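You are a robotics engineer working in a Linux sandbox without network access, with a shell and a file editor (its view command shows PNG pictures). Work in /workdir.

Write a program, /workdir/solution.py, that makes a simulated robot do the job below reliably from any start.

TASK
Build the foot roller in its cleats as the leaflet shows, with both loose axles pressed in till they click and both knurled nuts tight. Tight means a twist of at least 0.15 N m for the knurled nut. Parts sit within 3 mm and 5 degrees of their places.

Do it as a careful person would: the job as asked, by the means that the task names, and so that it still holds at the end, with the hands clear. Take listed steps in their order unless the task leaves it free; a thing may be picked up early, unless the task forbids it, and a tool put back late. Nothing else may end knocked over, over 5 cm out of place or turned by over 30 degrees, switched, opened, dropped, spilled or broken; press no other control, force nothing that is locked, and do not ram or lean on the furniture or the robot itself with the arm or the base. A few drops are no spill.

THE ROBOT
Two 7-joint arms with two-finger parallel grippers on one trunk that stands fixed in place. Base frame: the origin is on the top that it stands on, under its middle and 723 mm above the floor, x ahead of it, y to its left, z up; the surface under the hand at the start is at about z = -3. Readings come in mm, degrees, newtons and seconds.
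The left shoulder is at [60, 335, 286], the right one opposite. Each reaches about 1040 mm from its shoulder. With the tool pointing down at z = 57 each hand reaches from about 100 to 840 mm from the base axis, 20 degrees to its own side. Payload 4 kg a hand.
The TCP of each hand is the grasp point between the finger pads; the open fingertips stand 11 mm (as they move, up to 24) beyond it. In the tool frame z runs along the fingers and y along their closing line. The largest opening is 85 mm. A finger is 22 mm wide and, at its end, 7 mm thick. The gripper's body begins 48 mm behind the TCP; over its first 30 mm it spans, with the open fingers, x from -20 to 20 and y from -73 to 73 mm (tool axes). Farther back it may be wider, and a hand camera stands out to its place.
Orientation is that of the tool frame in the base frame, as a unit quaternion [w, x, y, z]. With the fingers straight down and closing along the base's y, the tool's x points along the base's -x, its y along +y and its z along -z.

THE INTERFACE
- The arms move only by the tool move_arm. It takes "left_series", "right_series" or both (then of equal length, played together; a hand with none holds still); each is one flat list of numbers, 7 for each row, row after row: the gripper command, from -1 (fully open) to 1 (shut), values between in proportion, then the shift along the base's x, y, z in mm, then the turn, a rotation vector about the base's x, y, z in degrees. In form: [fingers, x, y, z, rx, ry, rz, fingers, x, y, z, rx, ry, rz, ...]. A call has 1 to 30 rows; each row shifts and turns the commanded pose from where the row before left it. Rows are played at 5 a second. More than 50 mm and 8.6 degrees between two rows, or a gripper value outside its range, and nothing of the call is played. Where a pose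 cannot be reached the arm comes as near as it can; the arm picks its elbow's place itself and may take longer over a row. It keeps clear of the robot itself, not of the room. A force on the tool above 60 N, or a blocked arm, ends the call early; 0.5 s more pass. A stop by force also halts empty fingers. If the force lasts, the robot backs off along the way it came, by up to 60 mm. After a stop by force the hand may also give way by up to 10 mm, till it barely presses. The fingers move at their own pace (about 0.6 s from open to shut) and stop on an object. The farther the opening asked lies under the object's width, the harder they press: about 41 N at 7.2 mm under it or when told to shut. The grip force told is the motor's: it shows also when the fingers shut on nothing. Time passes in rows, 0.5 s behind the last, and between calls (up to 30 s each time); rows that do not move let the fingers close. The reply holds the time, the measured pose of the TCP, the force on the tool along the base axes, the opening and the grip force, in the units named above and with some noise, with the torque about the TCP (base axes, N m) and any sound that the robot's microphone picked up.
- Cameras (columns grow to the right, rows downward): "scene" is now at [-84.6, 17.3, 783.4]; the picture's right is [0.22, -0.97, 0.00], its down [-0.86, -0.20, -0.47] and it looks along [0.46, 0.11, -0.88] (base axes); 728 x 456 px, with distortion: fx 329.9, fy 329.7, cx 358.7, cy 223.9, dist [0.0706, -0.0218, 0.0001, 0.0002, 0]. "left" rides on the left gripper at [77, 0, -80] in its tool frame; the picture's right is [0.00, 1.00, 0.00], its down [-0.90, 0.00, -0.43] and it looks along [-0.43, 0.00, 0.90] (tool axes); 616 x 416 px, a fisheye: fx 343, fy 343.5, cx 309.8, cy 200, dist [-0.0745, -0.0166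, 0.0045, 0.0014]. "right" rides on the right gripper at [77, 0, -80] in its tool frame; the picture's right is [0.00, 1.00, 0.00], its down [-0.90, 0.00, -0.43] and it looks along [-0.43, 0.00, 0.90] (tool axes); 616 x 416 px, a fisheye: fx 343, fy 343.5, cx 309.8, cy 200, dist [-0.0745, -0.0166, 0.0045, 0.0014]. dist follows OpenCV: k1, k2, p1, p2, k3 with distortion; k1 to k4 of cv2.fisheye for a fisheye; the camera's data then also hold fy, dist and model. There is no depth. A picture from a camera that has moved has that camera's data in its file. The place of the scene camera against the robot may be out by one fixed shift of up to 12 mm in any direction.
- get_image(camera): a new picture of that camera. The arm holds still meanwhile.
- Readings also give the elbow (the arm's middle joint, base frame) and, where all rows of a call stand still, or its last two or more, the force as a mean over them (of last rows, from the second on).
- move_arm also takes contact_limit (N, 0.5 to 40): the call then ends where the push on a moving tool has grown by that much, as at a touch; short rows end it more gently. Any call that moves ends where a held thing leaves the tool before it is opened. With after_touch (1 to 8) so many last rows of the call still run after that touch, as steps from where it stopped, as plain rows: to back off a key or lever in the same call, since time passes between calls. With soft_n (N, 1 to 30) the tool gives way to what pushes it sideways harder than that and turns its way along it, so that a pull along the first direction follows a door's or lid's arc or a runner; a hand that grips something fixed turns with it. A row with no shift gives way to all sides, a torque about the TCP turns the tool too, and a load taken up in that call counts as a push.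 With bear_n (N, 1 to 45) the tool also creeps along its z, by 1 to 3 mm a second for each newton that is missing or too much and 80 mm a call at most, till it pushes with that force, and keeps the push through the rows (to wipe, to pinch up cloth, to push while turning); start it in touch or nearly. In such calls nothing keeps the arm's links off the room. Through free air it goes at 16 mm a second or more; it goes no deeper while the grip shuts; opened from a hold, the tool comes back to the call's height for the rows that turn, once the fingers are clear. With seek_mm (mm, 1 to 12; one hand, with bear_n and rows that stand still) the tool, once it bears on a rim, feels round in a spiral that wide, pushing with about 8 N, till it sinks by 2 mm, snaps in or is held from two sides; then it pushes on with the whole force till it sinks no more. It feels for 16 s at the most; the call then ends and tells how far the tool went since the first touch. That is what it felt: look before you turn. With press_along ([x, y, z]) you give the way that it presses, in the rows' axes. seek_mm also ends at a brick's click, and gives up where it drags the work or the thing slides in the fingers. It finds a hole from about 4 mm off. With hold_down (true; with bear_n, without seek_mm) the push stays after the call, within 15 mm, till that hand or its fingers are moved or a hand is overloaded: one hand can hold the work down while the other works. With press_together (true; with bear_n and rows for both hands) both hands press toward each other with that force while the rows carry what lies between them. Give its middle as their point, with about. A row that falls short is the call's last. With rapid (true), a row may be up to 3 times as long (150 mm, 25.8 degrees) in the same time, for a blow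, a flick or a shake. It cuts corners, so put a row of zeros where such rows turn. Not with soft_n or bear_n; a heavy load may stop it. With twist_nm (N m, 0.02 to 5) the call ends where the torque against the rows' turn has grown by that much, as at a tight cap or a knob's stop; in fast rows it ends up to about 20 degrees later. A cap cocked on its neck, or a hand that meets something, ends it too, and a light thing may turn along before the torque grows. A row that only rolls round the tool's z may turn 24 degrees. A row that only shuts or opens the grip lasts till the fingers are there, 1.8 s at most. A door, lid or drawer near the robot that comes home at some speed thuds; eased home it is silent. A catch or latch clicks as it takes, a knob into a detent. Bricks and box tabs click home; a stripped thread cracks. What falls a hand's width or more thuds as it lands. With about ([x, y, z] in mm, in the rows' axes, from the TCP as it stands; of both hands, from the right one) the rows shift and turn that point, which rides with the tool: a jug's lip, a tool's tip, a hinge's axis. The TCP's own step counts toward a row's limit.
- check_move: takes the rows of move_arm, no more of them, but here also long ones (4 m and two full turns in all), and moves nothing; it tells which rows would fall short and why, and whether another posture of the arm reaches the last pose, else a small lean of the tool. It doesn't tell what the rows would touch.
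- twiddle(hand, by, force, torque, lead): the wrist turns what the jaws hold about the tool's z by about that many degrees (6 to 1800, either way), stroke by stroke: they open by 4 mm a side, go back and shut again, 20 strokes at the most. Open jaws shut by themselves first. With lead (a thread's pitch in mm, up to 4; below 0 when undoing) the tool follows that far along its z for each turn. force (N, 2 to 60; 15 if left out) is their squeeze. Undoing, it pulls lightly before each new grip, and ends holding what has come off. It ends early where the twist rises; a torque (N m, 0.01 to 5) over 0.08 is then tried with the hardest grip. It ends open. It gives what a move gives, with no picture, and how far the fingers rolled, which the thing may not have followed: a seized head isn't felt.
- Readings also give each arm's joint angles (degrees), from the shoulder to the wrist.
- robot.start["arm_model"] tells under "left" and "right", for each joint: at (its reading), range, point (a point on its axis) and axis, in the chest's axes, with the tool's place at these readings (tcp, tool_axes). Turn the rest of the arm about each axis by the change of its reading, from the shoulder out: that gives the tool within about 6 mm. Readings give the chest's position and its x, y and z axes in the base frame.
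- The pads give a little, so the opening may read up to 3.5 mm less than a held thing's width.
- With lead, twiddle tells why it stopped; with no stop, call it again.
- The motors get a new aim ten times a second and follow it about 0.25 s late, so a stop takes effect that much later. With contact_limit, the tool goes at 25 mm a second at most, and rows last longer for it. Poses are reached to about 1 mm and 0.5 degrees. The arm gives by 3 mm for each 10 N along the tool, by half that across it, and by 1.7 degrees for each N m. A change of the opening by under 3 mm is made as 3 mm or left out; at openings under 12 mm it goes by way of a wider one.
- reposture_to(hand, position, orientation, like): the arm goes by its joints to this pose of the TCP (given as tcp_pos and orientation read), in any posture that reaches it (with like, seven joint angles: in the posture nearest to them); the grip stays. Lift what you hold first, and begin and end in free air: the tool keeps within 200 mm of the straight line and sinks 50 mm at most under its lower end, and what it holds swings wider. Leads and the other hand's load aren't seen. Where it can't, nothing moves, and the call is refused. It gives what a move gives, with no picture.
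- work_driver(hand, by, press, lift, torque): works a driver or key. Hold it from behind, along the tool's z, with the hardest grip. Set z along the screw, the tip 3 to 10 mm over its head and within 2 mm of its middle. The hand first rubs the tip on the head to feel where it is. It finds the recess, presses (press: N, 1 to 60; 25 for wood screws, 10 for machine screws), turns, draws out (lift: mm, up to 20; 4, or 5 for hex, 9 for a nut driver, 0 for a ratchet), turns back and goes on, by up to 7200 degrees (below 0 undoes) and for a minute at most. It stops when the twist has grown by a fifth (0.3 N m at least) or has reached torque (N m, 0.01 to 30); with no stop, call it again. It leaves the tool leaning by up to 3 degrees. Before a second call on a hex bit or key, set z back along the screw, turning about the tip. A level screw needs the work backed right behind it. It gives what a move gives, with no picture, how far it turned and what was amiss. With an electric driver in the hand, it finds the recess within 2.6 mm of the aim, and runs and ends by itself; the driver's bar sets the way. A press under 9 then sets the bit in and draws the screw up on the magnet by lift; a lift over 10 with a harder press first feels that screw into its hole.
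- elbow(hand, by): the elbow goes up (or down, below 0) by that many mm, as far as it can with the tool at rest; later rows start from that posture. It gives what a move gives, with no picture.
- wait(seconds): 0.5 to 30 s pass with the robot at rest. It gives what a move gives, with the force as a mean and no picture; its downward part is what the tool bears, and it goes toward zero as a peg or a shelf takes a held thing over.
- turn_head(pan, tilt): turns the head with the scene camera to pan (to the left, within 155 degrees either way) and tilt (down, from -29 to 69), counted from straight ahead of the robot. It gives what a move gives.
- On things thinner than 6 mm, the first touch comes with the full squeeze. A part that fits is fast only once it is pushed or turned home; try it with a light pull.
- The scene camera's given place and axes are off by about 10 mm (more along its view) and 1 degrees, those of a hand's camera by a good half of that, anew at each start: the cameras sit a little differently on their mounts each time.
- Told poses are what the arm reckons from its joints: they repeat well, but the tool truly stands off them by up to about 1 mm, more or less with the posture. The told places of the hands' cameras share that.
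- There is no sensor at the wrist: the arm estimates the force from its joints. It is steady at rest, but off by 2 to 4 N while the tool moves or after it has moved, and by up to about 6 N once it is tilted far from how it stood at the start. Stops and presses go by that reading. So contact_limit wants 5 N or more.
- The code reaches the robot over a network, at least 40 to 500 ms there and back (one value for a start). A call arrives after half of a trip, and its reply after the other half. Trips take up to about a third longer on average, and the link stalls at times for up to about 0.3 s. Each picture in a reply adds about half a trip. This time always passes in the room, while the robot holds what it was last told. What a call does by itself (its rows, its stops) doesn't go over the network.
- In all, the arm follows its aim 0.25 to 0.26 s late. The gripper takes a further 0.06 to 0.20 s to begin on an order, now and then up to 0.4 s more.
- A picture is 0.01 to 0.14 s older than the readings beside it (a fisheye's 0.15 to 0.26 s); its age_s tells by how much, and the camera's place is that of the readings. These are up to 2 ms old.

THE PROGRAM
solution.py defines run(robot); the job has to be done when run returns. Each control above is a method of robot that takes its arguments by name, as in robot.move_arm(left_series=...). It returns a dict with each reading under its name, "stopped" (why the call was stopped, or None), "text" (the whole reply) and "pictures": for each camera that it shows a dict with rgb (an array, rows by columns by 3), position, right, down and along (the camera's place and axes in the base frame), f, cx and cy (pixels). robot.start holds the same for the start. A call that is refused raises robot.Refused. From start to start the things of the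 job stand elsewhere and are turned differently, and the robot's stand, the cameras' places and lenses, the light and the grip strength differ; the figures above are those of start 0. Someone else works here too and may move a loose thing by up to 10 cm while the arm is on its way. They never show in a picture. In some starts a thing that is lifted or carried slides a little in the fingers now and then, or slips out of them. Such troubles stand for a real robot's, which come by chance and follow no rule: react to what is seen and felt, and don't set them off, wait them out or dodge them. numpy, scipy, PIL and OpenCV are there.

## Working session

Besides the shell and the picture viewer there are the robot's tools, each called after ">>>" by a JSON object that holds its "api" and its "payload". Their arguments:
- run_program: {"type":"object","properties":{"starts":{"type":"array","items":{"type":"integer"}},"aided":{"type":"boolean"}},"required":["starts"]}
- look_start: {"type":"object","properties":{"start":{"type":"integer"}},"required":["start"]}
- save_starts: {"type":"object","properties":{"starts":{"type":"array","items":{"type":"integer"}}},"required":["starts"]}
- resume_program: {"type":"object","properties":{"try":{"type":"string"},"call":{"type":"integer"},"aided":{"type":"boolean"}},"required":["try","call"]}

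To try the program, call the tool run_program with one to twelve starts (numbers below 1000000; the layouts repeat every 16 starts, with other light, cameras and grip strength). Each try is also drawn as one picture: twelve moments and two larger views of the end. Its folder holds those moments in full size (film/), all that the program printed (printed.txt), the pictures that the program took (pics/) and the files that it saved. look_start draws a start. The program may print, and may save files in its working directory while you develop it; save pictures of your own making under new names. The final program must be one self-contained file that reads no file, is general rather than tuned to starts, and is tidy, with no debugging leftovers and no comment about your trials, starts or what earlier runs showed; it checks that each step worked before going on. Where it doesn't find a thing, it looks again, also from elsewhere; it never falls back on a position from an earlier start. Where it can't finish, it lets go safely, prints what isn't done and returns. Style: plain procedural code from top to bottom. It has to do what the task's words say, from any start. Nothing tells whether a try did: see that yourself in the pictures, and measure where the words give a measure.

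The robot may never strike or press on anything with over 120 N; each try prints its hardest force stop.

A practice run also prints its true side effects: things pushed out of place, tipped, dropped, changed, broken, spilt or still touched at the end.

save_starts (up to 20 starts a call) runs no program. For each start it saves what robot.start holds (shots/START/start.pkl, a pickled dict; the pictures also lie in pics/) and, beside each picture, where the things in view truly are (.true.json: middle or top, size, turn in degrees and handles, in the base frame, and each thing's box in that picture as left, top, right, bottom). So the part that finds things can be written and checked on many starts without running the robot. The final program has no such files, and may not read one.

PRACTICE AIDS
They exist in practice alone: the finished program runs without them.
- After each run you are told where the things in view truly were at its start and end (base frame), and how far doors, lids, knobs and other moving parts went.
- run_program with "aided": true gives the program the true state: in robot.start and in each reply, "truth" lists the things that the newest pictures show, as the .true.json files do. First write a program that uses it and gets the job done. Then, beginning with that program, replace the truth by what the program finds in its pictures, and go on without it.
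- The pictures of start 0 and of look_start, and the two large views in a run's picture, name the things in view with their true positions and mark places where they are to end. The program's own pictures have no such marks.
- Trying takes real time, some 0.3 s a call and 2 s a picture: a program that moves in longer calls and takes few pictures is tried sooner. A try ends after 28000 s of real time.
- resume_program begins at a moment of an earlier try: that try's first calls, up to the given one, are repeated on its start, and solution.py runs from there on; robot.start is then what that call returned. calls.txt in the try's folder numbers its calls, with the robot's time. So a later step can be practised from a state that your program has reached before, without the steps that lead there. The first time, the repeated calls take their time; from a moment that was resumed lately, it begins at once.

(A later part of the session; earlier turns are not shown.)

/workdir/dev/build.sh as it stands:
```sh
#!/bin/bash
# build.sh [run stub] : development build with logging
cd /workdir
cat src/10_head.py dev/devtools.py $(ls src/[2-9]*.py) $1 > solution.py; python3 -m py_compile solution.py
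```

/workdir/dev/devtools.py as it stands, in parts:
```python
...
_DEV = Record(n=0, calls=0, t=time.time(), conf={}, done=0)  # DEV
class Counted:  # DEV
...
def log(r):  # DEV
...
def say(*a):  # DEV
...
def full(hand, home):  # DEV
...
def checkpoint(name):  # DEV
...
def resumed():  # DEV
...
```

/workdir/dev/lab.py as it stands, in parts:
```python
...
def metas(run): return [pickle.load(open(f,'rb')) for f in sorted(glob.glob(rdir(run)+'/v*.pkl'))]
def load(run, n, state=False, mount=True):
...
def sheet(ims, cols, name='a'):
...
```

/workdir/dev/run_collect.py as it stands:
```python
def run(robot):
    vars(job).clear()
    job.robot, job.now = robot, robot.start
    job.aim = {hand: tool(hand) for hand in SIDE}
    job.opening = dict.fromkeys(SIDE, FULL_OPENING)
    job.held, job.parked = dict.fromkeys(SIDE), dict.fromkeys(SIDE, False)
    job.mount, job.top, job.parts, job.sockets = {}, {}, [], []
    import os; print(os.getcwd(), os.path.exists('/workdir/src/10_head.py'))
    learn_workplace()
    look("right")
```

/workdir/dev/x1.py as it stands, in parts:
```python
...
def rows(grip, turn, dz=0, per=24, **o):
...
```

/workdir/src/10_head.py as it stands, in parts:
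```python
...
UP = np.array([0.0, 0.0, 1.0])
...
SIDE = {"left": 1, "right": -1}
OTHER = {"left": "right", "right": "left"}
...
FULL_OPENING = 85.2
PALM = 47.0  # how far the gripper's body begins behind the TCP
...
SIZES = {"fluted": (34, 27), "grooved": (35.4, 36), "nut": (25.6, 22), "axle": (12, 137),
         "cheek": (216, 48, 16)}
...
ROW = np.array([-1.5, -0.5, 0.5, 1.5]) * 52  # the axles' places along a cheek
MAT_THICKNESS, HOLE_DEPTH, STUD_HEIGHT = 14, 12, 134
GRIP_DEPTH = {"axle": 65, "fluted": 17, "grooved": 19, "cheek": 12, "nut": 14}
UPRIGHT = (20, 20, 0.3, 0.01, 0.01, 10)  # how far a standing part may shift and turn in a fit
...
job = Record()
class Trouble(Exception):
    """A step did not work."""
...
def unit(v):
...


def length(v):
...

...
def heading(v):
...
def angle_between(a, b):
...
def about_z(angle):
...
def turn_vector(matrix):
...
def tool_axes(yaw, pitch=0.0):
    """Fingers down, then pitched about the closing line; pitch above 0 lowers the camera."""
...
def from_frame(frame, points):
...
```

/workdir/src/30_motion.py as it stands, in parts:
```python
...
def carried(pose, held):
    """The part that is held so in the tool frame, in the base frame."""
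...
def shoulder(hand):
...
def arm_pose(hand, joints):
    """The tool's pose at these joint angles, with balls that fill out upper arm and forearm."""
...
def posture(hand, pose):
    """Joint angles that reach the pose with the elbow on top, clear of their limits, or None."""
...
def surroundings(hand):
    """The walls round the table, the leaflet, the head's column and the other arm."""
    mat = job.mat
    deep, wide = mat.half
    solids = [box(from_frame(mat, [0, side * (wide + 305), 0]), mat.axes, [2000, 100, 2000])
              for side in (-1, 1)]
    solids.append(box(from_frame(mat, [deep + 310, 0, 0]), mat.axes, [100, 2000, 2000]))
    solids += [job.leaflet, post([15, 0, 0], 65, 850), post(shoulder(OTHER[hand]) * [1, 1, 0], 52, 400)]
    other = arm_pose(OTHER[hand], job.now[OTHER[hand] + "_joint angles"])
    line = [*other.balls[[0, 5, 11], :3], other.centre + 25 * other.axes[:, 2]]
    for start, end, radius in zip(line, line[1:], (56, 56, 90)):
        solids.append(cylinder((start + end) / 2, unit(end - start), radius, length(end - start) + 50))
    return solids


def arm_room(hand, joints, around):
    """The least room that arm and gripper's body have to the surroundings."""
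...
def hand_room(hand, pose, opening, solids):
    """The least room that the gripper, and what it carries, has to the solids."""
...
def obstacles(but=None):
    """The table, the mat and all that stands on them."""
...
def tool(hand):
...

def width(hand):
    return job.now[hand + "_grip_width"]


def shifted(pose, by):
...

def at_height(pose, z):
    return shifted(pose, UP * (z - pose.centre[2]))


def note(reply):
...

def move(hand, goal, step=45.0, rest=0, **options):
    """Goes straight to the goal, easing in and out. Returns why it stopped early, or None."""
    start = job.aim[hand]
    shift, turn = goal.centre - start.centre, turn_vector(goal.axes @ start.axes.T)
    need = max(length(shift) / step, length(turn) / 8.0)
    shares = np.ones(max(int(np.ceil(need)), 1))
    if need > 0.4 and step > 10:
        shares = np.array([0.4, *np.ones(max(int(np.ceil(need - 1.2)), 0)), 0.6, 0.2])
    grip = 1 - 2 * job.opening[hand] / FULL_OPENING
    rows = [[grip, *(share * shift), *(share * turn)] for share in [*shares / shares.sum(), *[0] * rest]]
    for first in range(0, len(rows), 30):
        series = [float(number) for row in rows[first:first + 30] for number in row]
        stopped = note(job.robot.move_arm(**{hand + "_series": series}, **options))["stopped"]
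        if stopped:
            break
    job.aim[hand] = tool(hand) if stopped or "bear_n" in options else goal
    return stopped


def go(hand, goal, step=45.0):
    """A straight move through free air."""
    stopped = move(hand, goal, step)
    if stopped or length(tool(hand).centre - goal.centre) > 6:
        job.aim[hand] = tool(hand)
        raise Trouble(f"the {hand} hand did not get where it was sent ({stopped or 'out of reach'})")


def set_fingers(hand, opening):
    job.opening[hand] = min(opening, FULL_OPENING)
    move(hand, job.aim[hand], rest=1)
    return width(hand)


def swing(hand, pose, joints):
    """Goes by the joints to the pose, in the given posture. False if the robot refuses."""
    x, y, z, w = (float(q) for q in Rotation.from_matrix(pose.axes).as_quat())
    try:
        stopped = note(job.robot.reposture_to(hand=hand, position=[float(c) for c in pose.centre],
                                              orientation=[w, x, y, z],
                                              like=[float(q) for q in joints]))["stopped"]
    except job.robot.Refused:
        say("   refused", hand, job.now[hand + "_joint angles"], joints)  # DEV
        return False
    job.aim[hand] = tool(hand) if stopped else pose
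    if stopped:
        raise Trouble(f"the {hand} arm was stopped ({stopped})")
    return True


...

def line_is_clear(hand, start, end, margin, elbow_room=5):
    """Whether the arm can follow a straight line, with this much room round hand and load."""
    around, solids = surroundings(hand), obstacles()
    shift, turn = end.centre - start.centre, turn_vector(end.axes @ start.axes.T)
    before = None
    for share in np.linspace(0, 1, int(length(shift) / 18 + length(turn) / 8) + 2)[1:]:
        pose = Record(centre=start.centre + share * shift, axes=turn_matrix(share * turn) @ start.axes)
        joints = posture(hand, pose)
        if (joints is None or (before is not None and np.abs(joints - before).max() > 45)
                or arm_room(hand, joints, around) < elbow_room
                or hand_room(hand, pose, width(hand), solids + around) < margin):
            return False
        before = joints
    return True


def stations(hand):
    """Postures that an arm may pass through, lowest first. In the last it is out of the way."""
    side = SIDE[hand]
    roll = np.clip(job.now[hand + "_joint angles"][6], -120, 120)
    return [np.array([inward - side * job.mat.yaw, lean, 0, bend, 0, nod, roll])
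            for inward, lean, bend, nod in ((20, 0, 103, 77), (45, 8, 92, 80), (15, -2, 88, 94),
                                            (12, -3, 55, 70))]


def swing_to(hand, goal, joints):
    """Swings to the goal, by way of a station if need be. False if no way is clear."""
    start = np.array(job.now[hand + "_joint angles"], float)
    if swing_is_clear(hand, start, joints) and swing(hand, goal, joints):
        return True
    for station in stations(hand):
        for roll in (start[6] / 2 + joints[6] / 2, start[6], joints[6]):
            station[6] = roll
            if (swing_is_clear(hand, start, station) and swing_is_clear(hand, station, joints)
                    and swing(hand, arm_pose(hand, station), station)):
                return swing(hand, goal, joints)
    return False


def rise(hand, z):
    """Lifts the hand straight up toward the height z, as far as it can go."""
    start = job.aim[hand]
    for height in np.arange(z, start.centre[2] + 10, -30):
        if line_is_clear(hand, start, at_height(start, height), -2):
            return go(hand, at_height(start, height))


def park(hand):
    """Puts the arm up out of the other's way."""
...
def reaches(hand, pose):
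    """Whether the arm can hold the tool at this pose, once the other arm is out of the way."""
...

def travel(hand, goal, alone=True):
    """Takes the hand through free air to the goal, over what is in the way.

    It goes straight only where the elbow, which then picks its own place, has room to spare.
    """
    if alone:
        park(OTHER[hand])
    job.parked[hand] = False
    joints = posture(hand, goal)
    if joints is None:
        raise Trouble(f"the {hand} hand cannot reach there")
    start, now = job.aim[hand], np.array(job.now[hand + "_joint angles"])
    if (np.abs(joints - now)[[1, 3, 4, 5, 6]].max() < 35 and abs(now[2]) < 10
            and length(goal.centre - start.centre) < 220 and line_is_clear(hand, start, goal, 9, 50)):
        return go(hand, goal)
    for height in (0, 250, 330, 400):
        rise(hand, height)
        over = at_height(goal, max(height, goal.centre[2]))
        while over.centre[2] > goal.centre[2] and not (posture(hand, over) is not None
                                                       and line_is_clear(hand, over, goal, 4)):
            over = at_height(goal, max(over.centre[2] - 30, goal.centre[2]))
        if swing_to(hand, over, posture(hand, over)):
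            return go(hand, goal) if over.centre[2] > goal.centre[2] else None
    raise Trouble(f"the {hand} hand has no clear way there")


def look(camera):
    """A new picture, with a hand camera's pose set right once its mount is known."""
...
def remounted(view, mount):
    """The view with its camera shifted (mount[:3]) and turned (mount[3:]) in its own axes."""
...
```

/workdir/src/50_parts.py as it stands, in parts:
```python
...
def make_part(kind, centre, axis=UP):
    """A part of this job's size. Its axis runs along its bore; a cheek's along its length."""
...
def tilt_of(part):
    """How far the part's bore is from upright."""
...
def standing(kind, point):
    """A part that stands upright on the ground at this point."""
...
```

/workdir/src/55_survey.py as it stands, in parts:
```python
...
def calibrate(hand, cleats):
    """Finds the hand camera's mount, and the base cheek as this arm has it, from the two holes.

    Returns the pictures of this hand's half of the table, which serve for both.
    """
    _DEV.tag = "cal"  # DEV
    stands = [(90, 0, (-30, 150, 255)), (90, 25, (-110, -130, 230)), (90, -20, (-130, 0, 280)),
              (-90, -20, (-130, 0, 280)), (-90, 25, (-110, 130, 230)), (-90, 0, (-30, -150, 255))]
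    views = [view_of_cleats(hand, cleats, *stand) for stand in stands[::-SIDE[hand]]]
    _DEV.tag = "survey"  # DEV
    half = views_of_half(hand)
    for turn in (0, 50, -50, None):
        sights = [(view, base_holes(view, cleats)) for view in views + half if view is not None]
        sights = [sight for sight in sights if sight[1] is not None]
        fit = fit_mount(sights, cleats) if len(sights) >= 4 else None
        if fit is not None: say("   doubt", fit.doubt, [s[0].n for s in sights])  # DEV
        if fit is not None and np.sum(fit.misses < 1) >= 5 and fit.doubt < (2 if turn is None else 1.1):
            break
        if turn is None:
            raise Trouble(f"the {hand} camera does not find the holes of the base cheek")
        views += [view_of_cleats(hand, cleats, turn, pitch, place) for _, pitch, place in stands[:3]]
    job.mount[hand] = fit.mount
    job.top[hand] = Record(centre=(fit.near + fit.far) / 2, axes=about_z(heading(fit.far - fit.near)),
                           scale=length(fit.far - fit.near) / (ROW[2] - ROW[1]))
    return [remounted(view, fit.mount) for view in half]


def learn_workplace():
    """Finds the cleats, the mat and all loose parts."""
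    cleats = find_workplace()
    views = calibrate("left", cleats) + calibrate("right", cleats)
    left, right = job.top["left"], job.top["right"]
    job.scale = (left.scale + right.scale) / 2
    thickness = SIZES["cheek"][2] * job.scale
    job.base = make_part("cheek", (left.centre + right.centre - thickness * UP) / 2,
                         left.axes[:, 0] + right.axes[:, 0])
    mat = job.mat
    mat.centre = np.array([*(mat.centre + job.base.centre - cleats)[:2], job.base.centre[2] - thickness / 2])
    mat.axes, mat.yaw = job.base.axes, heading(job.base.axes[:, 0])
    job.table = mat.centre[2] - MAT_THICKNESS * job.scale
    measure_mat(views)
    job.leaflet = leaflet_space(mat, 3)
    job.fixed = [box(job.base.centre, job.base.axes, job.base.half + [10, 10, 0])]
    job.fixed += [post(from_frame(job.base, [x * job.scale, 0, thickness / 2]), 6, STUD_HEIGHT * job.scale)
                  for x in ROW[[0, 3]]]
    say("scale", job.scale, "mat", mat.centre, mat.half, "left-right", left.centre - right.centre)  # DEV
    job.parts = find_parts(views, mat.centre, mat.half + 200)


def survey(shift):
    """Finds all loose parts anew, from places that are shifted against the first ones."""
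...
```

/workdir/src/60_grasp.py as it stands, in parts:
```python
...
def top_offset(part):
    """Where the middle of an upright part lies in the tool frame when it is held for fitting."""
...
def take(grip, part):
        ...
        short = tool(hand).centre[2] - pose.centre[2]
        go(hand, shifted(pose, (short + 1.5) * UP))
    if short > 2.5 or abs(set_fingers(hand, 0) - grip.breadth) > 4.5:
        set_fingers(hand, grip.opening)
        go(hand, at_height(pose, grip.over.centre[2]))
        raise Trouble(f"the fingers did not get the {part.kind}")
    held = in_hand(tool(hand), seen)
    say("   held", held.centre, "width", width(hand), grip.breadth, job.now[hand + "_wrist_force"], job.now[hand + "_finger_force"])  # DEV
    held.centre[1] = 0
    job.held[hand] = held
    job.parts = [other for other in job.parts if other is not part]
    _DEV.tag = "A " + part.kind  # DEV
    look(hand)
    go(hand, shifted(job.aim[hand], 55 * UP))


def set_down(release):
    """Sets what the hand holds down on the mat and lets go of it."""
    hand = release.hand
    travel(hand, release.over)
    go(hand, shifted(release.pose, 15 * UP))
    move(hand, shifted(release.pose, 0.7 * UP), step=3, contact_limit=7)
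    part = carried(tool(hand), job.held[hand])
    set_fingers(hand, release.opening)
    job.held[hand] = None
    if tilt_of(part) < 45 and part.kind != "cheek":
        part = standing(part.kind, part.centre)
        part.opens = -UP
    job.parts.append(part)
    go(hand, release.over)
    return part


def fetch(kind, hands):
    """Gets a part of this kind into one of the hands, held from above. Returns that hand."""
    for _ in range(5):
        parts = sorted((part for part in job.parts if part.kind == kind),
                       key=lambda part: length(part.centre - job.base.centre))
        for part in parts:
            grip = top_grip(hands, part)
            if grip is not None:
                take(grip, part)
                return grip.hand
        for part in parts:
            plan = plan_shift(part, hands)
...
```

```bash
cd /workdir && python3 - <<'E'
p='src/30_motion.py'; s=open(p).read()
a=s.index('def swing(hand'); b=s.index('def line_is_clear')
s=s[:a]+'''def swing(hand, goal, joints):
    """Goes by the joints to the goal, in the given posture. False if the robot refuses.

    The robot keeps to short ways and tilts a load only so far at a time, so it goes in stages.
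    """
    way = np.linspace(joints_of(hand), joints, 25)
    stages, last = [], tool(hand)
    for between in way[1:-2]:
        pose = arm_pose(hand, between)
        if (length(pose.centre - last.centre) > 400
                or (job.held[hand] is not None and angle_between(pose.axes[2], last.axes[2]) > 42)):
            stages.append((pose, between))
            last = pose
    for pose, like in [*stages, (goal, joints)]:
        x, y, z, w = Rotation.from_matrix(pose.axes).as_quat().tolist()
        try:
            stopped = note(job.robot.reposture_to(hand=hand, position=pose.centre.tolist(),
                                                  orientation=[w, x, y, z], like=like.tolist()))["stopped"]
        except job.robot.Refused:
            say("   refused", hand, joints_of(hand), like)  # DEV
            return False
        job.aim[hand] = tool(hand) if stopped else pose
        if stopped:
            raise Trouble(f"the {hand} arm was stopped ({stopped})")
    return True


def swing_is_clear(hand, start, end):
    """Whether arm, hand and load keep their distance on the way between two postures."""
    around, solids = surroundings(hand), obstacles()
    least = min(5, arm_room(hand, start, around) - 1)
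    lowest = min(arm_pose(hand, joints).centre[2] for joints in (start, end)) - 40
    count = int(np.abs(end - start) @ [1, 1, 1, 1, 0.5, 0.5, 0.3] / 4) + 3
    for share in np.linspace(0, 1, count)[1:]:
        joints = start + share * (end - start)
        pose, margin = arm_pose(hand, joints), 8 + 15 * np.sin(np.pi * share)
        if (pose.centre[2] < lowest or arm_room(hand, joints, around) < least
                or hand_room(hand, pose, width(hand), solids + around) < margin):
            return False
    return True


'''+s[b:]
a=s.index('def swing_to'); b=s.index('def rise')
s=s[:a]+'''def swing_to(hand, goal, joints):
    """Swings to the goal, by way of a station if need be. False if no way is clear."""
    start = joints_of(hand)
    if swing_is_clear(hand, start, joints):
        return swing(hand, goal, joints)
    for station in stations(hand):
        for roll in (start[6] / 2 + joints[6] / 2, start[6], joints[6]):
            station[6] = roll
            if swing_is_clear(hand, start, station) and swing_is_clear(hand, station, joints):
                return swing(hand, arm_pose(hand, station), station) and swing(hand, goal, joints)
    return False


'''+s[b:]
s=s.replace('''def width(hand):''','''def joints_of(hand):
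    return np.array(job.now[hand + "_joint angles"], float)


def width(hand):''')
s=s.replace('np.array(job.now[hand + "_joint angles"])','joints_of(hand)').replace('job.now[hand + "_joint angles"][6]','joints_of(hand)[6]').replace('job.now[OTHER[hand] + "_joint angles"]','joints_of(OTHER[hand])')
s=s.replace('def travel(hand, goal, alone=True):','def travel(hand, goal):').replace('''    if alone:
        park(OTHER[hand])
''','''    park(OTHER[hand])
''')
a=s.index('def move(hand'); b=s.index('def go(hand')
s=s[:a]+'''def play(hand, rows, **options):
    """Plays rows of shift and turn with the present grip. Returns why it stopped early, or None."""
    grip = 1 - 2 * job.opening[hand] / FULL_OPENING
    for first in range(0, len(rows), 30):
        series = [float(number) for row in rows[first:first + 30] for number in (grip, *row)]
        stopped = note(job.robot.move_arm(**{hand + "_series": series}, **options))["stopped"]
        if stopped:
            return stopped
    return None


def move(hand, goal, step=45.0, rest=0, **options):
    """Goes straight to the goal, easing in and out. Returns why it stopped early, or None."""
    start = job.aim[hand]
    way = np.concatenate([goal.centre - start.centre, turn_vector(goal.axes @ start.axes.T)])
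    need = max(length(way[:3]) / step, length(way[3:]) / 8.0)
    shares = np.ones(max(int(np.ceil(need)), 1))
    if need > 0.4 and step > 10:
        shares = np.array([0.4, *np.ones(max(int(np.ceil(need - 1.2)), 0)), 0.6, 0.2])
    stopped = play(hand, np.outer([*shares / shares.sum(), *[0] * rest], way), **options)
    job.aim[hand] = tool(hand) if stopped or "bear_n" in options else goal
    return stopped


'''+s[b:]
open(p,'w').write(s)

p='src/10_head.py'; s=open(p).read()
s=s.replace('''GRIP_DEPTH =''','''THREAD_PITCH = 1.25
TIGHT = 0.35  # N m; well over what is asked for, since the arm only estimates the twist
GRIP_DEPTH =''')
open(p,'w').write(s)

p='src/60_grasp.py'; s=open(p).read()
s=s.replace('''    held.centre[1] = 0
''','''    held.centre[1] = 0
    held.source = Record(**{**vars(grip), "pose": job.aim[hand], "over": shifted(job.aim[hand], 55 * UP)})
''').replace("    go(hand, shifted(job.aim[hand], 55 * UP))","    go(hand, held.source.over)")
a=s.index('def set_down'); b=s.index('def fetch')
s=s[:a]+'''def lower(hand, goal, step=4.0):
    """Feels the way down to the goal. Returns how far above it the hand has met something."""
    stopped = move(hand, goal, step, contact_limit=8)
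    if job.held[hand] is not None and width(hand) < 6:
        raise Trouble(f"the {job.held[hand].kind} has slipped out of the fingers")
    return tool(hand).centre[2] - goal.centre[2] if stopped else 0.0


def seek(hand, force, reach):
    """Feels round for the hole or peg under the held part, and pushes the part on with this force."""
    move(hand, job.aim[hand], rest=4, bear_n=force, seek_mm=reach, press_along=[0, 0, -1])


def let_go(hand, z):
    """Opens the fingers and draws them straight up to the height z."""
    set_fingers(hand, width(hand) + 14)
    job.held[hand] = None
    go(hand, at_height(job.aim[hand], z))


def set_down(release):
    """Sets what the hand holds down, on the ground or into its socket, and lets go of it."""
    hand = release.hand
    travel(hand, release.over)
    if lower(hand, shifted(release.pose, 0.7 * UP)) > 15 and job.held[hand].kind == "axle":
        seek(hand, 10, 10)
    part = carried(tool(hand), job.held[hand])
    if tilt_of(part) < 45 and part.kind != "cheek":
        part = standing(part.kind, part.centre)
        part.opens = -UP
    elif part.kind == "nut":
        part.opens = None
    job.parts.append(part)
    let_go(hand, release.pose.centre[2] + GRIP_DEPTH[part.kind] + 35)


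'''+s[b:]
open(p,'w').write(s)
E
cat > src/70_build.py <<'E'


# ------------------------------------------------------------------ fitting a part

def seat(hand, step, offset):
    """The tool's pose when the step's part, held at this offset, is in its place.

    The fingers close across the row of axles; for a nut the wrist is wound back for a long stroke.
    """
    top = job.top[hand]
    middle = from_frame(top, np.array([step.place, 0, step.level + SIZES[step.kind][-1] / 2]) * job.scale)
    yaw = heading(middle - shoulder(hand)) + STROKE / 2 if step.kind == "nut" else heading(top.axes[:, 0])
    axes = tool_axes(yaw + 180)
    return Record(centre=middle - axes @ offset, axes=axes)


def lead_in(step):
    """How far above its place the step's part is when it first can meet the work."""
    return (HOLE_DEPTH if step.kind == "axle" else STUD_HEIGHT - step.level) * job.scale


def hands_for(step):
    """The hands that can fit the step's part."""
    hands = []
    for hand in SIDE:
        home = seat(hand, step, top_offset(make_part(step.kind, job.base.centre)))
        poses = [shifted(home, up * UP) for up in (max(lead_in(step) - 90, 0), lead_in(step) + 30)]
        if step.kind == "nut":
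            poses += [turned(home, -angle) for angle in np.linspace(0, STROKE, 7)]
        if all(reaches(hand, pose) for pose in poses):
            hands.append(hand)
    return hands


def height_over(hand, pose):
    return tool(hand).centre[2] - pose.centre[2]


def press_axle(hand, step, home):
    """Presses the axle into its hole till it clicks."""
    job.heard = ""
    for reach in (5, 10):
        lower(hand, shifted(home, 3 * UP), 3)
        full(hand, home)  # DEV
        seek(hand, 45, reach)
        full(hand, home)  # DEV
        if "snap" in job.heard or "click" in job.heard:
            return
        go(hand, shifted(job.aim[hand], 20 * UP))
        go(hand, at_height(home, job.aim[hand].centre[2]))
    raise Trouble("the axle did not click in")


def slide_on(hand, step, home):
    """Slides a roller or the cheek down the axles, to its place or till the palm is near their ends."""
    axle_top = SIZES["axle"][1] - HOLE_DEPTH if step.kind == "fluted" else STUD_HEIGHT
    lowest = job.top[hand].centre[2] + axle_top * job.scale - PALM + 5
    goal = at_height(home, max(lowest, home.centre[2] - 5))
    for _ in range(3):
        short = lower(hand, goal)
        full(hand, home)  # DEV
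        if short < 2 or height_over(hand, home) < 3:
            return
        seek(hand, 10, 6)
        full(hand, home)  # DEV
        go(hand, shifted(job.aim[hand], 3 * UP))
        goal = at_height(job.aim[hand], goal.centre[2])
    raise Trouble(f"the {step.kind} does not go down")


def roll(hand, angle, step=24.0, pitch=0.0, **options):
    """Rolls the hand clockwise, sinking by pitch for each turn. Returns how far it got."""
    before, count = joints_of(hand)[6], int(np.ceil(abs(angle) / step))
    way = np.array([0, 0, -pitch * angle / 360, 0, 0, -angle])
    stopped = play(hand, np.outer([0, *[1 / count] * count], way), **options)
    job.aim[hand] = tool(hand) if stopped else turned(shifted(job.aim[hand], way[:3]), -angle)
    return SIDE[hand] * (joints_of(hand)[6] - before) if stopped else angle


def start_nut(hand, home):
    """Sets the nut on its stud and turns it till a light pull shows that the thread has taken."""
    for reach in (0, 4, 7):
        lower(hand, home, 2)
        if reach:
            seek(hand, 10, reach)
        start = job.aim[hand]
        full(hand, home)  # DEV
        done = roll(hand, STROKE, pitch=THREAD_PITCH + 1, twist_nm=TIGHT / 2)
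        full(hand, home)  # DEV
        if done == STROKE and move(hand, shifted(job.aim[hand], 7 * UP), 1.4, contact_limit=7):
            full(hand, home)  # DEV
            return start
        roll(hand, -done)
        go(hand, shifted(job.aim[hand], 10 * UP))
        go(hand, at_height(home, job.aim[hand].centre[2]))
    raise Trouble("the nut does not take to its thread")


def screw_nut(hand, step, home):
    """Runs the nut down its stud, stroke by stroke, and tightens it on the cheek."""
    start = start_nut(hand, home)
    job.held[hand], total, done = None, STROKE, STROKE
    for _ in range(14):
        job.opening[hand] = SIZES["nut"][0] + 12
        roll(hand, -done)
        go(hand, shifted(start, -min(total / 360 * THREAD_PITCH, start.centre[2] - home.centre[2]) * UP))
        job.opening[hand] = 0
        done = roll(hand, STROKE, pitch=THREAD_PITCH, twist_nm=TIGHT / 2)
        total += done
        say("   stroke", done, total, "real", round(time.time() - _DEV.t)); full(hand, home)  # DEV
        if done != STROKE:
            more = roll(hand, 24, 2, twist_nm=TIGHT)
            say("   more", more); full(hand, home)  # DEV
            if more < 24:
                return
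            total, done = total + more, done + more
    raise Trouble("the nut does not come tight")


def do_step(step):
    hand = fetch(step.kind, hands_for(step))
    home = seat(hand, step, job.held[hand].centre)
    fitted = carried(home, job.held[hand])
    over = shifted(home, (lead_in(step) + 16) * UP)
    travel(hand, over)
    _DEV.tag = "B " + step.kind  # DEV
    look(hand)
    checkpoint("over")  # DEV
    try:
        if step.kind == "nut" and _DEV.conf.get("no_screw"): lower(hand, home, 2); full(hand, home)  # DEV
        else:  # DEV
            {"axle": press_axle, "nut": screw_nut}.get(step.kind, slide_on)(hand, step, home)
    except Trouble:
        go(hand, at_height(job.aim[hand], over.centre[2]))
        raise
    job.fixed.append(fitted)
    let_go(hand, job.top[hand].centre[2] + STUD_HEIGHT + 55)


def recover(attempt):
    """After a mishap: puts back what is still held, and looks for all loose parts again."""
    for hand in SIDE:
        if job.held[hand] is not None and width(hand) > 6:
            set_down(job.held[hand].source)
        job.held[hand] = None
    survey((0, 50, -50)[attempt % 3])


def leaflet_steps():
    """What goes where, in the leaflet's order; levels count from the base cheek's top."""
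    inner, outer = ROW[[2, 1]], ROW[[3, 0]]
    stack = 4 * SIZES["fluted"][1]
    plan = [("axle", place, -HOLE_DEPTH) for place in inner]
    plan += [("fluted", place, layer * stack / 4) for layer in range(4) for place in inner]
    plan += [("grooved", place, layer * stack / 3) for layer in range(3) for place in outer]
    plan += [("cheek", 0, stack)] + [("nut", place, stack + SIZES["cheek"][2]) for place in outer]
    return [Record(kind=kind, place=place, level=level) for kind, place, level in plan]


def run(robot):
    vars(job).clear()
    robot = Counted(robot)  # DEV
    job.robot, job.now = robot, robot.start
    job.aim = {hand: tool(hand) for hand in SIDE}
    job.opening = dict.fromkeys(SIDE, FULL_OPENING)
    job.held, job.parked = dict.fromkeys(SIDE), dict.fromkeys(SIDE, False)
    job.mount, job.top, job.parts, job.sockets = {}, {}, [], []
    job.steps, job.heard = leaflet_steps(), ""
    if not resumed():  # DEV
        learn_workplace()
    while job.steps:
        checkpoint("step")  # DEV
        for attempt in range(4):
            try:
                if attempt:
                    recover(attempt - 1)
                do_step(job.steps[0])
                break
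            except Trouble as trouble:
                say("TROUBLE", trouble)  # DEV
                checkpoint("trouble")  # DEV
        else:
            return
        job.steps.pop(0)
    say("DONE", "real", round(time.time() - _DEV.t))  # DEV
E
python3 - <<'E'
p='/workdir/src/30_motion.py'; s=open(p).read()
s=s.replace('''def at_height(''','''def turned(pose, angle):
    return Record(centre=pose.centre, axes=about_z(angle) @ pose.axes)


def at_height(''')
open(p,'w').write(s)
p='/workdir/src/10_head.py'; s=open(p).read()
s=s.replace('''THREAD_PITCH = 1.25
''','''THREAD_PITCH = 1.25
STROKE = 288.0  # how far the wrist turns a nut in one grip
''')
open(p,'w').write(s)
E
echo '{"no_screw":1}' > dev/conf.json; dev/build.sh
```

```text
(no output)
```

>>> {"api": "run_program", "payload": {"starts": [1,2], "aided": true}}

```text
start 1: the program ran to its end; ended at 617 s after 306 calls; force stops 0; side effects: none; picture: runs/017_start1/film.png
truly, at the start (base frame, mm): fluted roller middle [314.0, 356.0, 26.0], turned -112.0 degrees; fluted roller middle [173.0, 486.0, 16.0], turned 174.0 degrees; fluted roller middle [383.0, 449.0, 26.0], turned -102.0 degrees; fluted roller middle [315.0, 430.0, 26.0], turned 38.0 degrees; fluted roller middle [444.0, 350.0, 26.0], turned -139.0 degrees; fluted roller middle [319.0, 292.0, 26.0], turned 87.0 degrees; fluted roller middle [432.0, 272.0, 26.0], turned 52.0 degrees; fluted roller middle [372.0, 378.0, 26.0], turned -100.0 degrees; grooved roller middle [265.0, -213.0, 31.0], turned -170.0 degrees; grooved roller middle [197.0, -53.0, 31.0], turned -39.0 degrees; grooved roller middle [169.0, -297.0, 31.0], turned 12.0 degrees; grooved roller middle [227.0, -446.0, 16.0], turned -172.0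 degrees; grooved roller middle [384.0, -387.0, 31.0], turned 97.0 degrees; grooved roller middle [294.0, -321.0, 31.0], turned 37.0 degrees; drilled cheek middle [273.0, 176.0, 21.0], turned -1.0 degrees; wooden axle middle [409.0, -200.0, 81.0], turned -91.0 degrees
truly, at the end (base frame, mm): fluted roller middle [314.0, 356.0, 26.0], turned -112.0 degrees; fluted roller middle [173.0, 486.0, 16.0], turned 174.0 degrees; fluted roller middle [383.0, 449.0, 26.0], turned -102.0 degrees; fluted roller middle [315.0, 430.0, 26.0], turned 38.0 degrees; fluted roller middle [444.0, 350.0, 26.0], turned -139.0 degrees; fluted roller middle [319.0, 292.0, 26.0], turned 87.0 degrees; fluted roller middle [432.0, 272.0, 26.0], turned 52.0 degrees; fluted roller middle [372.0, 378.0, 26.0], turned -100.0 degrees; grooved roller middle [265.0, -213.0, 31.0], turned -170.0 degrees; grooved roller middle [197.0, -53.0, 31.0], turned -39.0 degrees; grooved roller middle [169.0, -296.0, 31.0], turned 12.0 degrees; grooved roller middle [227.0, -446.0, 16.0], turned -172.0 degrees; grooved roller middle [384.0, -387.0, 31.0], turned 97.0 degrees; grooved roller middle [294.0, -321.0, 31.0], turned 37.0 degrees; drilled cheek middle [273.0, 176.0, 21.0], turned -1.0 degrees; wooden axle middle [493.0, -217.0, 14.0], turned -100.0 degrees

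start 2: the program ran to its end; ended at 662 s after 302 calls; force stops 0; side effects: roller axle1 is still touched; picture: runs/017_start2/film.png
truly, at the start (base frame, mm): fluted roller middle [314.0, 451.0, 19.0], turned 123.0 degrees; fluted roller middle [389.0, 380.0, 19.0], turned 131.0 degrees; fluted roller middle [253.0, 5.0, 19.0], turned 120.0 degrees; fluted roller middle [515.0, 364.0, 19.0], turned -12.0 degrees; fluted roller middle [476.0, 468.0, 9.0], turned 176.0 degrees; fluted roller middle [504.0, 225.0, 19.0], turned -93.0 degrees; fluted roller middle [439.0, 231.0, 19.0], turned 94.0 degrees; fluted roller middle [345.0, -26.0, 19.0], turned 1.0 degrees; grooved roller middle [145.0, -257.0, 24.0], turned -151.0 degrees; grooved roller middle [135.0, -20.0, 9.0], turned 91.0 degrees; grooved roller middle [169.0, -109.0, 24.0], turned 67.0 degrees; grooved roller middle [307.0, -333.0, 24.0], turned 99.0 degrees; grooved roller middle [304.0, -217.0, 24.0], turned 9.0 degrees; grooved roller middle [286.0, -397.0, 24.0], turned -159.0 degrees; drilled cheek middle [338.0, 174.0, 14.0], turned -9.0 degrees; wooden axle middle [415.0, -217.0, 74.0], turned -99.0 degrees
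truly, at the end (base frame, mm): fluted roller middle [314.0, 451.0, 19.0], turned 123.0 degrees; fluted roller middle [389.0, 380.0, 19.0], turned 131.0 degrees; fluted roller middle [253.0, 5.0, 19.0], turned 120.0 degrees; fluted roller middle [515.0, 364.0, 19.0], turned -12.0 degrees; fluted roller middle [476.0, 468.0, 9.0], turned 176.0 degrees; fluted roller middle [504.0, 225.0, 19.0], turned -93.0 degrees; fluted roller middle [439.0, 231.0, 19.0], turned 94.0 degrees; fluted roller middle [345.0, -26.0, 19.0], turned 1.0 degrees; grooved roller middle [145.0, -257.0, 24.0], turned -151.0 degrees; grooved roller middle [135.0, -20.0, 9.0], turned 91.0 degrees; grooved roller middle [169.0, -109.0, 24.0], turned 67.0 degrees; grooved roller middle [307.0, -333.0, 24.0], turned 99.0 degrees; grooved roller middle [304.0, -217.0, 24.0], turned 9.0 degrees; grooved roller middle [286.0, -397.0, 24.0], turned -159.0 degrees; drilled cheek middle [338.0, 174.0, 14.0], turned -9.0 degrees; wooden axle middle [344.0, 69.0, 102.0], turned -95.0 degrees
```

```bash
cd /workdir && cat > dev/brief.sh <<'E'
#!/bin/bash
# brief.sh [run prefix] : the notable lines of the last call's tries
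cd /workdir; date; n=${1:-$(ls runs | tail -1 | cut -c1-3)}
for d in runs/$n*; do echo "== $d: seen $(awk '/STEP/{exit} / seen /{printf "%s\n",$5}' $d/log.txt | sort | uniq -c | tr -s ' \n' ' ')"
grep -E "TROUBLE|DONE|refused|poor|slid|! " $d/log.txt | grep -vE "hand\): touch'\}|'heard': 'snap'\}" | sed -E 's/ +/ /g; s/\[ /[/g; s/ \]/]/g' | cut -c1-190 | head -${2:-14}; done
E
chmod +x dev/brief.sh; dev/brief.sh
```

```text
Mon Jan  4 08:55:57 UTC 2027
== runs/017_start1: seen  2 axle 1 cheek 8 fluted 6 grooved 2 nut 
[227 c115 v33] ! {'the right tool went since the first touch': [3.2, 0.6, -0.4]}
[249 c119 v33] ! {'the right tool went since the first touch': [1.7, 1.4, -0.4]}
[252 c122 v33] TROUBLE the axle did not click in
[278 c126 v33] ! {'the right tool went since the first touch': [7.0, 0.1, -1.5]}
[392 c183 v48] ! {'the right tool went since the first touch': [0.1, 0.8, -0.3]}
[409 c189 v48] TROUBLE no axle is to be had
[468 c228 v60] TROUBLE no axle is to be had
[538 c267 v72] TROUBLE no axle is to be had
[616 c306 v84] TROUBLE no axle is to be had
== runs/017_start2: seen  2 axle 1 cheek 8 fluted 6 grooved 2 nut 
[197 c98 v27] ! {'the right tool went since the first touch': [2.4, 1.0, 0.0]}
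[218 c102 v27] ! {'the right tool went since the first touch': [-1.9, -6.2, 0.1]}
[221 c104 v27] TROUBLE the right hand did not get where it was sent (out of reach)
[341 c163 v42] ! {'the left tool went since the first touch': [-1.3, 1.5, 0.0]}
[363 c167 v42] ! {'the left tool went since the first touch': [-0.2, 1.3, -0.1]}
[366 c170 v42] TROUBLE the axle did not click in
[488 c228 v57] ! {'the right tool went since the first touch': [0.4, 1.4, 0.0]}
[510 c232 v57] ! {'the right tool went since the first touch': [3.0, 1.1, -0.1]}
[514 c235 v57] TROUBLE the right hand did not get where it was sent (out of reach)
[636 c295 v72] ! {'the left tool went since the first touch': [-3.7, -11.8, -4.7]}
[659 c299 v72] ! {'the left tool went since the first touch': [-2.8, -7.0, -0.1]}
[662 c302 v72] TROUBLE the axle did not click in
```

```bash
cd /workdir && for s in 1 2; do grep -v "seen [fgnc]" runs/017_start$s/log.txt | head -19 | sed -E 's/ +/ /g; s/\[ /[/g; s/ \]/]/g' | cut -c1-200; done; ls -l --time-style=full-iso runs/017_start?/v001.pkl | cut -c30-; cat > /tmp/p.py <<'E'
exec(open('dev/lab.py').read())
ims=[]
for r,ns in (('017_start1',(31,32,33)),('017_start2',(25,26,27))):
  ims+=[cv2.resize(np.ascontiguousarray(load(r,n,True).rgb[:,200:420]),None,fx=1,fy=1) for n in ns]
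  for m in metas(r):
    if m['n'] in ns: print(m['n'],m['tag'],m['tool'].centre,[(t['centre'],t['tilt'],t['size']) for t in m['truth'] if 'axle' in t['name']])
sheet(ims,6)
E
python3 /tmp/p.py
```

```text
[69 c40 v12] mount [1.78 -4.61 -1.94 -0.01 0.07 -0.27] holes [245.57 72.05 297.5 71.49 29.3] worst [0.31 0.38 0.66 0.28 0.6 0.29 0.43 0.26 0.47] pitch 51.93 yaw -0.61
[69 c40 v12] doubt 1.25 [1, 2, 3, 4, 5, 6, 8, 9, 12]
[87 c50 v15] mount [2.08 -4.9 -1.89 -0.05 0.04 -0.3] holes [245.63 72.04 297.55 71.51 29.15] worst [0.43 0.54 0.46 0.11 0.62 0.34 0.14 0.3 0.38 0.26 0.55] pitch 51.92 yaw -0.58
[87 c50 v15] doubt 1.15 [1, 2, 3, 4, 5, 6, 13, 15, 8, 9, 12]
[106 c61 v18] mount [2.03 -6.26 -1.23 -0.23 0.04 -0.29] holes [245.66 72. 297.59 71.41 28.33] worst [0.53 0.74 0.39 0.25 0.4 0.33 0.18 0.4 0.22 0.46 2.36 0.41 0.39 0.49] pitch 51.93 yaw -0.65
[106 c61 v18] doubt 0.9 [1, 2, 3, 4, 5, 6, 13, 15, 16, 17, 18, 8, 9, 12]
[176 c102 v30] mount [2.63 -0.72 -7.38 -0.01 0.04 0.52] holes [246.75 71.7 298.64 71.04 30.1] worst [0.3 0.17 0.28 0.47 0.07 0.24 0.27 0.22 0.23] pitch 51.89 yaw -0.72
[176 c102 v30] doubt 1.03 [19, 20, 21, 22, 23, 24, 26, 27, 30]
[176 c102 v30] scale 1.0 mat [301.81 20.66 13.24] [159.45 428.22] left-right [-1.07 0.33 -1.77]
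[176 c102 v30] seen axle [407.67 -274.62 81.66] match 0.45 grow -0.06 hue tilt 0.0 
[176 c102 v30] seen axle [408.64 -199.86 81.67] match 0.45 grow -0.07 hue tilt 0.0 
[176 c102 v30] STEP 0 axle 26.0 -12 real 174
[192 c105 v31] hover right axle [408.46 -200.16 81.67] moved [-0.17 -0.31 -0.] match 0.56 grow -0.0 grip 179.31 0 [0. 0. 27.68] 7.85
[199 c108 v31] held [0.22 -0.15 27.93] width 11.9 11.98 [1.1, -0.3, 0.8] 84.7
[210 c114 v33] at [-0.13 -0.45 2.17] F [0.2, 0.1, 0.3] T [0.09, 0.09, -0.11] w 11.9
[227 c115 v33] ! {'the right tool went since the first touch': [3.2, 0.6, -0.4]}
[227 c115 v33] at [3.27 0.65 -0.03] F [-5.6, -1.9, 7.3] T [-0.12, 0.43, -0.05] w 11.9
[231 c118 v33] at [3.37 -0.15 0.17] F [-0.7, -0.5, 1.0] T [0.24, 0.37, -0.07] w 11.9
[249 c119 v33] ! {'the right tool went since the first touch': [1.7, 1.4, -0.4]}
[68 c41 v12] mount [0.2 0.89 1.86 -0.57 0.06 -0.24] holes [294.85 74.85 346. 66.42 21.81] worst [0.06 0.17 0.1 0.09 0.1 0.21 0.31 0.11 0.23] pitch 51.84 yaw -9.36
[68 c41 v12] doubt 0.97 [1, 2, 3, 4, 5, 6, 8, 9, 12]
[145 c85 v24] mount [2.5 -0.84 1.87 -0.02 -0.08 0.01] holes [295.68 75.08 346.84 66.67 21.1] worst [0.2 0.06 0.13 0.14 0.25 0.11 0.41 0.35 0.6] pitch 51.85 yaw -9.33
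[145 c85 v24] doubt 0.97 [13, 14, 15, 16, 17, 18, 20, 21, 24]
[145 c85 v24] scale 1.0 mat [342.41 16.83 5.5] [158.81 427.2] left-right [-0.83 -0.24 0.71]
[145 c85 v24] seen axle [402.74 -292.02 73.63] match 0.32 grow -0.14 hue tilt 0.0 
[145 c85 v24] seen axle [415.05 -218.09 73.73] match 0.41 grow -0.05 hue tilt 0.0 
[145 c85 v24] STEP 0 axle 26.0 -12 real 148
[162 c88 v25] hover right axle [415.42 -218.14 73.73] moved [0.37 -0.05 -0.] match 0.55 grow -0.07 grip 170.65 0 [0. 0. 27.59] 8.07
[169 c91 v25] held [-0.07 0.37 27.97] width 12.0 11.96 [-1.1, 0.2, -1.1] 98.1
[179 c97 v27] at [0.59 0.14 3.] F [-0.6, 1.2, -0.6] T [-0.19, -0.06, 0.12] w 12.0
[197 c98 v27] ! {'the right tool went since the first touch': [2.4, 1.0, 0.0]}
[197 c98 v27] at [3.19 1.44 1.5] F [-6.6, -1.0, 5.3] T [0.06, 0.55, 0.12] w 12.0
[201 c101 v27] ! {'stopped': 'stopped in row 6 (right hand): touch'}
[201 c101 v27] at [5.19 -0.76 12.2] F [-0.5, 0.2, 0.1] T [0.12, -0.15, 0.32] w 12.0
[218 c102 v27] ! {'the right tool went since the first touch': [-1.9, -6.2, 0.1]}
[218 c102 v27] at [3.59 -6.66 12.3] F [2.7, -0.4, 9.1] T [-0.3, -0.19, 0.05] w 12.0
[221 c104 v27] TROUBLE the right hand did not get where it was sent (out of reach)
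[286 c148 v39] seen axle [402.99 -291.61 73.72] match 0.39 grow -0.13 hue tilt 0.0 
 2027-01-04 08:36:11.562354288 +0000 runs/017_start1/v001.pkl
 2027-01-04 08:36:14.087808365 +0000 runs/017_start2/v001.pkl
31 hover axle [ 408.7 -199.9  199.5] [([409.0, -200.0, 81.0], 0, [12.0, 12.0, 137.0])]
32 A axle [ 408.3 -200.2  109.6] [([409.0, -200.0, 81.0], 0, [12.0, 12.0, 137.0])]
33 B axle [298.2  71.4 142.5] [([298.0, 72.0, 114.0], 0, [12.0, 12.0, 137.0])]
25 hover axle [ 415.7 -218.4  191.2] [([415.0, -217.0, 74.0], 0, [12.0, 12.0, 136.0])]
26 A axle [ 415.6 -217.9  101.7] [([415.0, -218.0, 74.0], 0, [12.0, 12.0, 136.0])]
27 B axle [347.1  66.9 133.3] [([346.0, 66.0, 106.0], 0, [12.0, 12.0, 136.0])]
```

View /workdir/v/a.png

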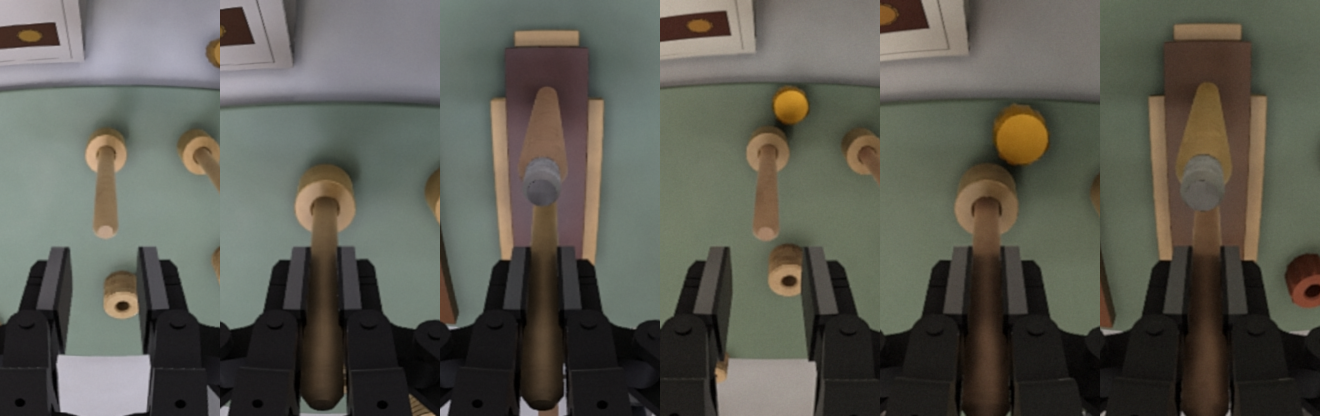

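```bash
cd /workdir && python3 - <<'E'
p='src/70_build.py'; s=open(p).read()
a=s.index('def press_axle'); b=s.index('def slide_on')
s=s[:a]+'''def clicked():
    return "snap" in job.heard or "click" in job.heard


def press_axle(hand, step, home):
    """Presses the axle into its hole till it clicks."""
    job.heard = ""
    for reach in (5, 10):
        lower(hand, shifted(home, 2 * UP), 3)
        full(hand, home)  # DEV
        if height_over(hand, home) > lead_in(step) - 3:
            seek(hand, 45, reach)
            full(hand, home)  # DEV
        if not clicked():
            move(hand, job.aim[hand], rest=8, bear_n=45)
            full(hand, home)  # DEV
        if clicked():
            return
        move(hand, shifted(job.aim[hand], 20 * UP))
        go(hand, at_height(home, job.aim[hand].centre[2]))
    raise Trouble("the axle did not click in")


'''+s[b:]
open(p,'w').write(s)

p='src/30_motion.py'; s=open(p).read()
s=s.replace('''    job.aim[hand] = tool(hand) if stopped or "bear_n" in options else goal
    return stopped
''','''    if stopped and "contact_limit" in options:
        job.aim[hand] = shifted(goal, unit(way[:3]) * (unit(way[:3]) @ (tool(hand).centre - goal.centre)))
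    else:
        job.aim[hand] = tool(hand) if stopped or "bear_n" in options else goal
    return stopped
''')
a=s.index('def go(hand'); b=s.index('def set_fingers')
s=s[:a]+'''def go(hand, goal):
    """A straight move through free air, made good once if it ends off the mark."""
    for tolerance in (1.6, 6):
        stopped = move(hand, goal)
        if stopped:
            raise Trouble(f"the {hand} hand was stopped ({stopped})")
        here = tool(hand)
        if max(length(here.centre - goal.centre), 2 * length(turn_vector(here.axes.T @ goal.axes))) < tolerance:
            return
        say("   off the mark", here.centre - goal.centre, turn_vector(here.axes.T @ goal.axes))  # DEV
        job.aim[hand] = here
    raise Trouble(f"the {hand} hand does not get where it was sent")


'''+s[b:]
open(p,'w').write(s)

p='src/55_survey.py'; s=open(p).read()
s=s.replace('''    return [remounted(view, fit.mount) for view in half]
''','''    return half


def agree_on_height(views):
    """Shifts both cameras along their tools till they see the base cheek at the same height."""
    level = np.mean([job.top[hand].centre[2] for hand in SIDE])
    for hand in SIDE:
        view = next(view for view in views if view.camera == hand)
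        job.mount[hand][:3] += (job.top[hand].centre[2] - level) * view.tool.axes[:, 2] @ view.axes
        job.top[hand].centre[2] = level
    return [remounted(view, job.mount[view.camera]) for view in views]
''')
s=s.replace('''    views = calibrate("left", cleats) + calibrate("right", cleats)
''','''    views = agree_on_height(calibrate("left", cleats) + calibrate("right", cleats))
''').replace("else 1.1)","else 1.4)")
open(p,'w').write(s)
E
sed -i 's/range(4):\n            try/XX/' src/70_build.py; dev/build.sh
```

```text
(no output)
```

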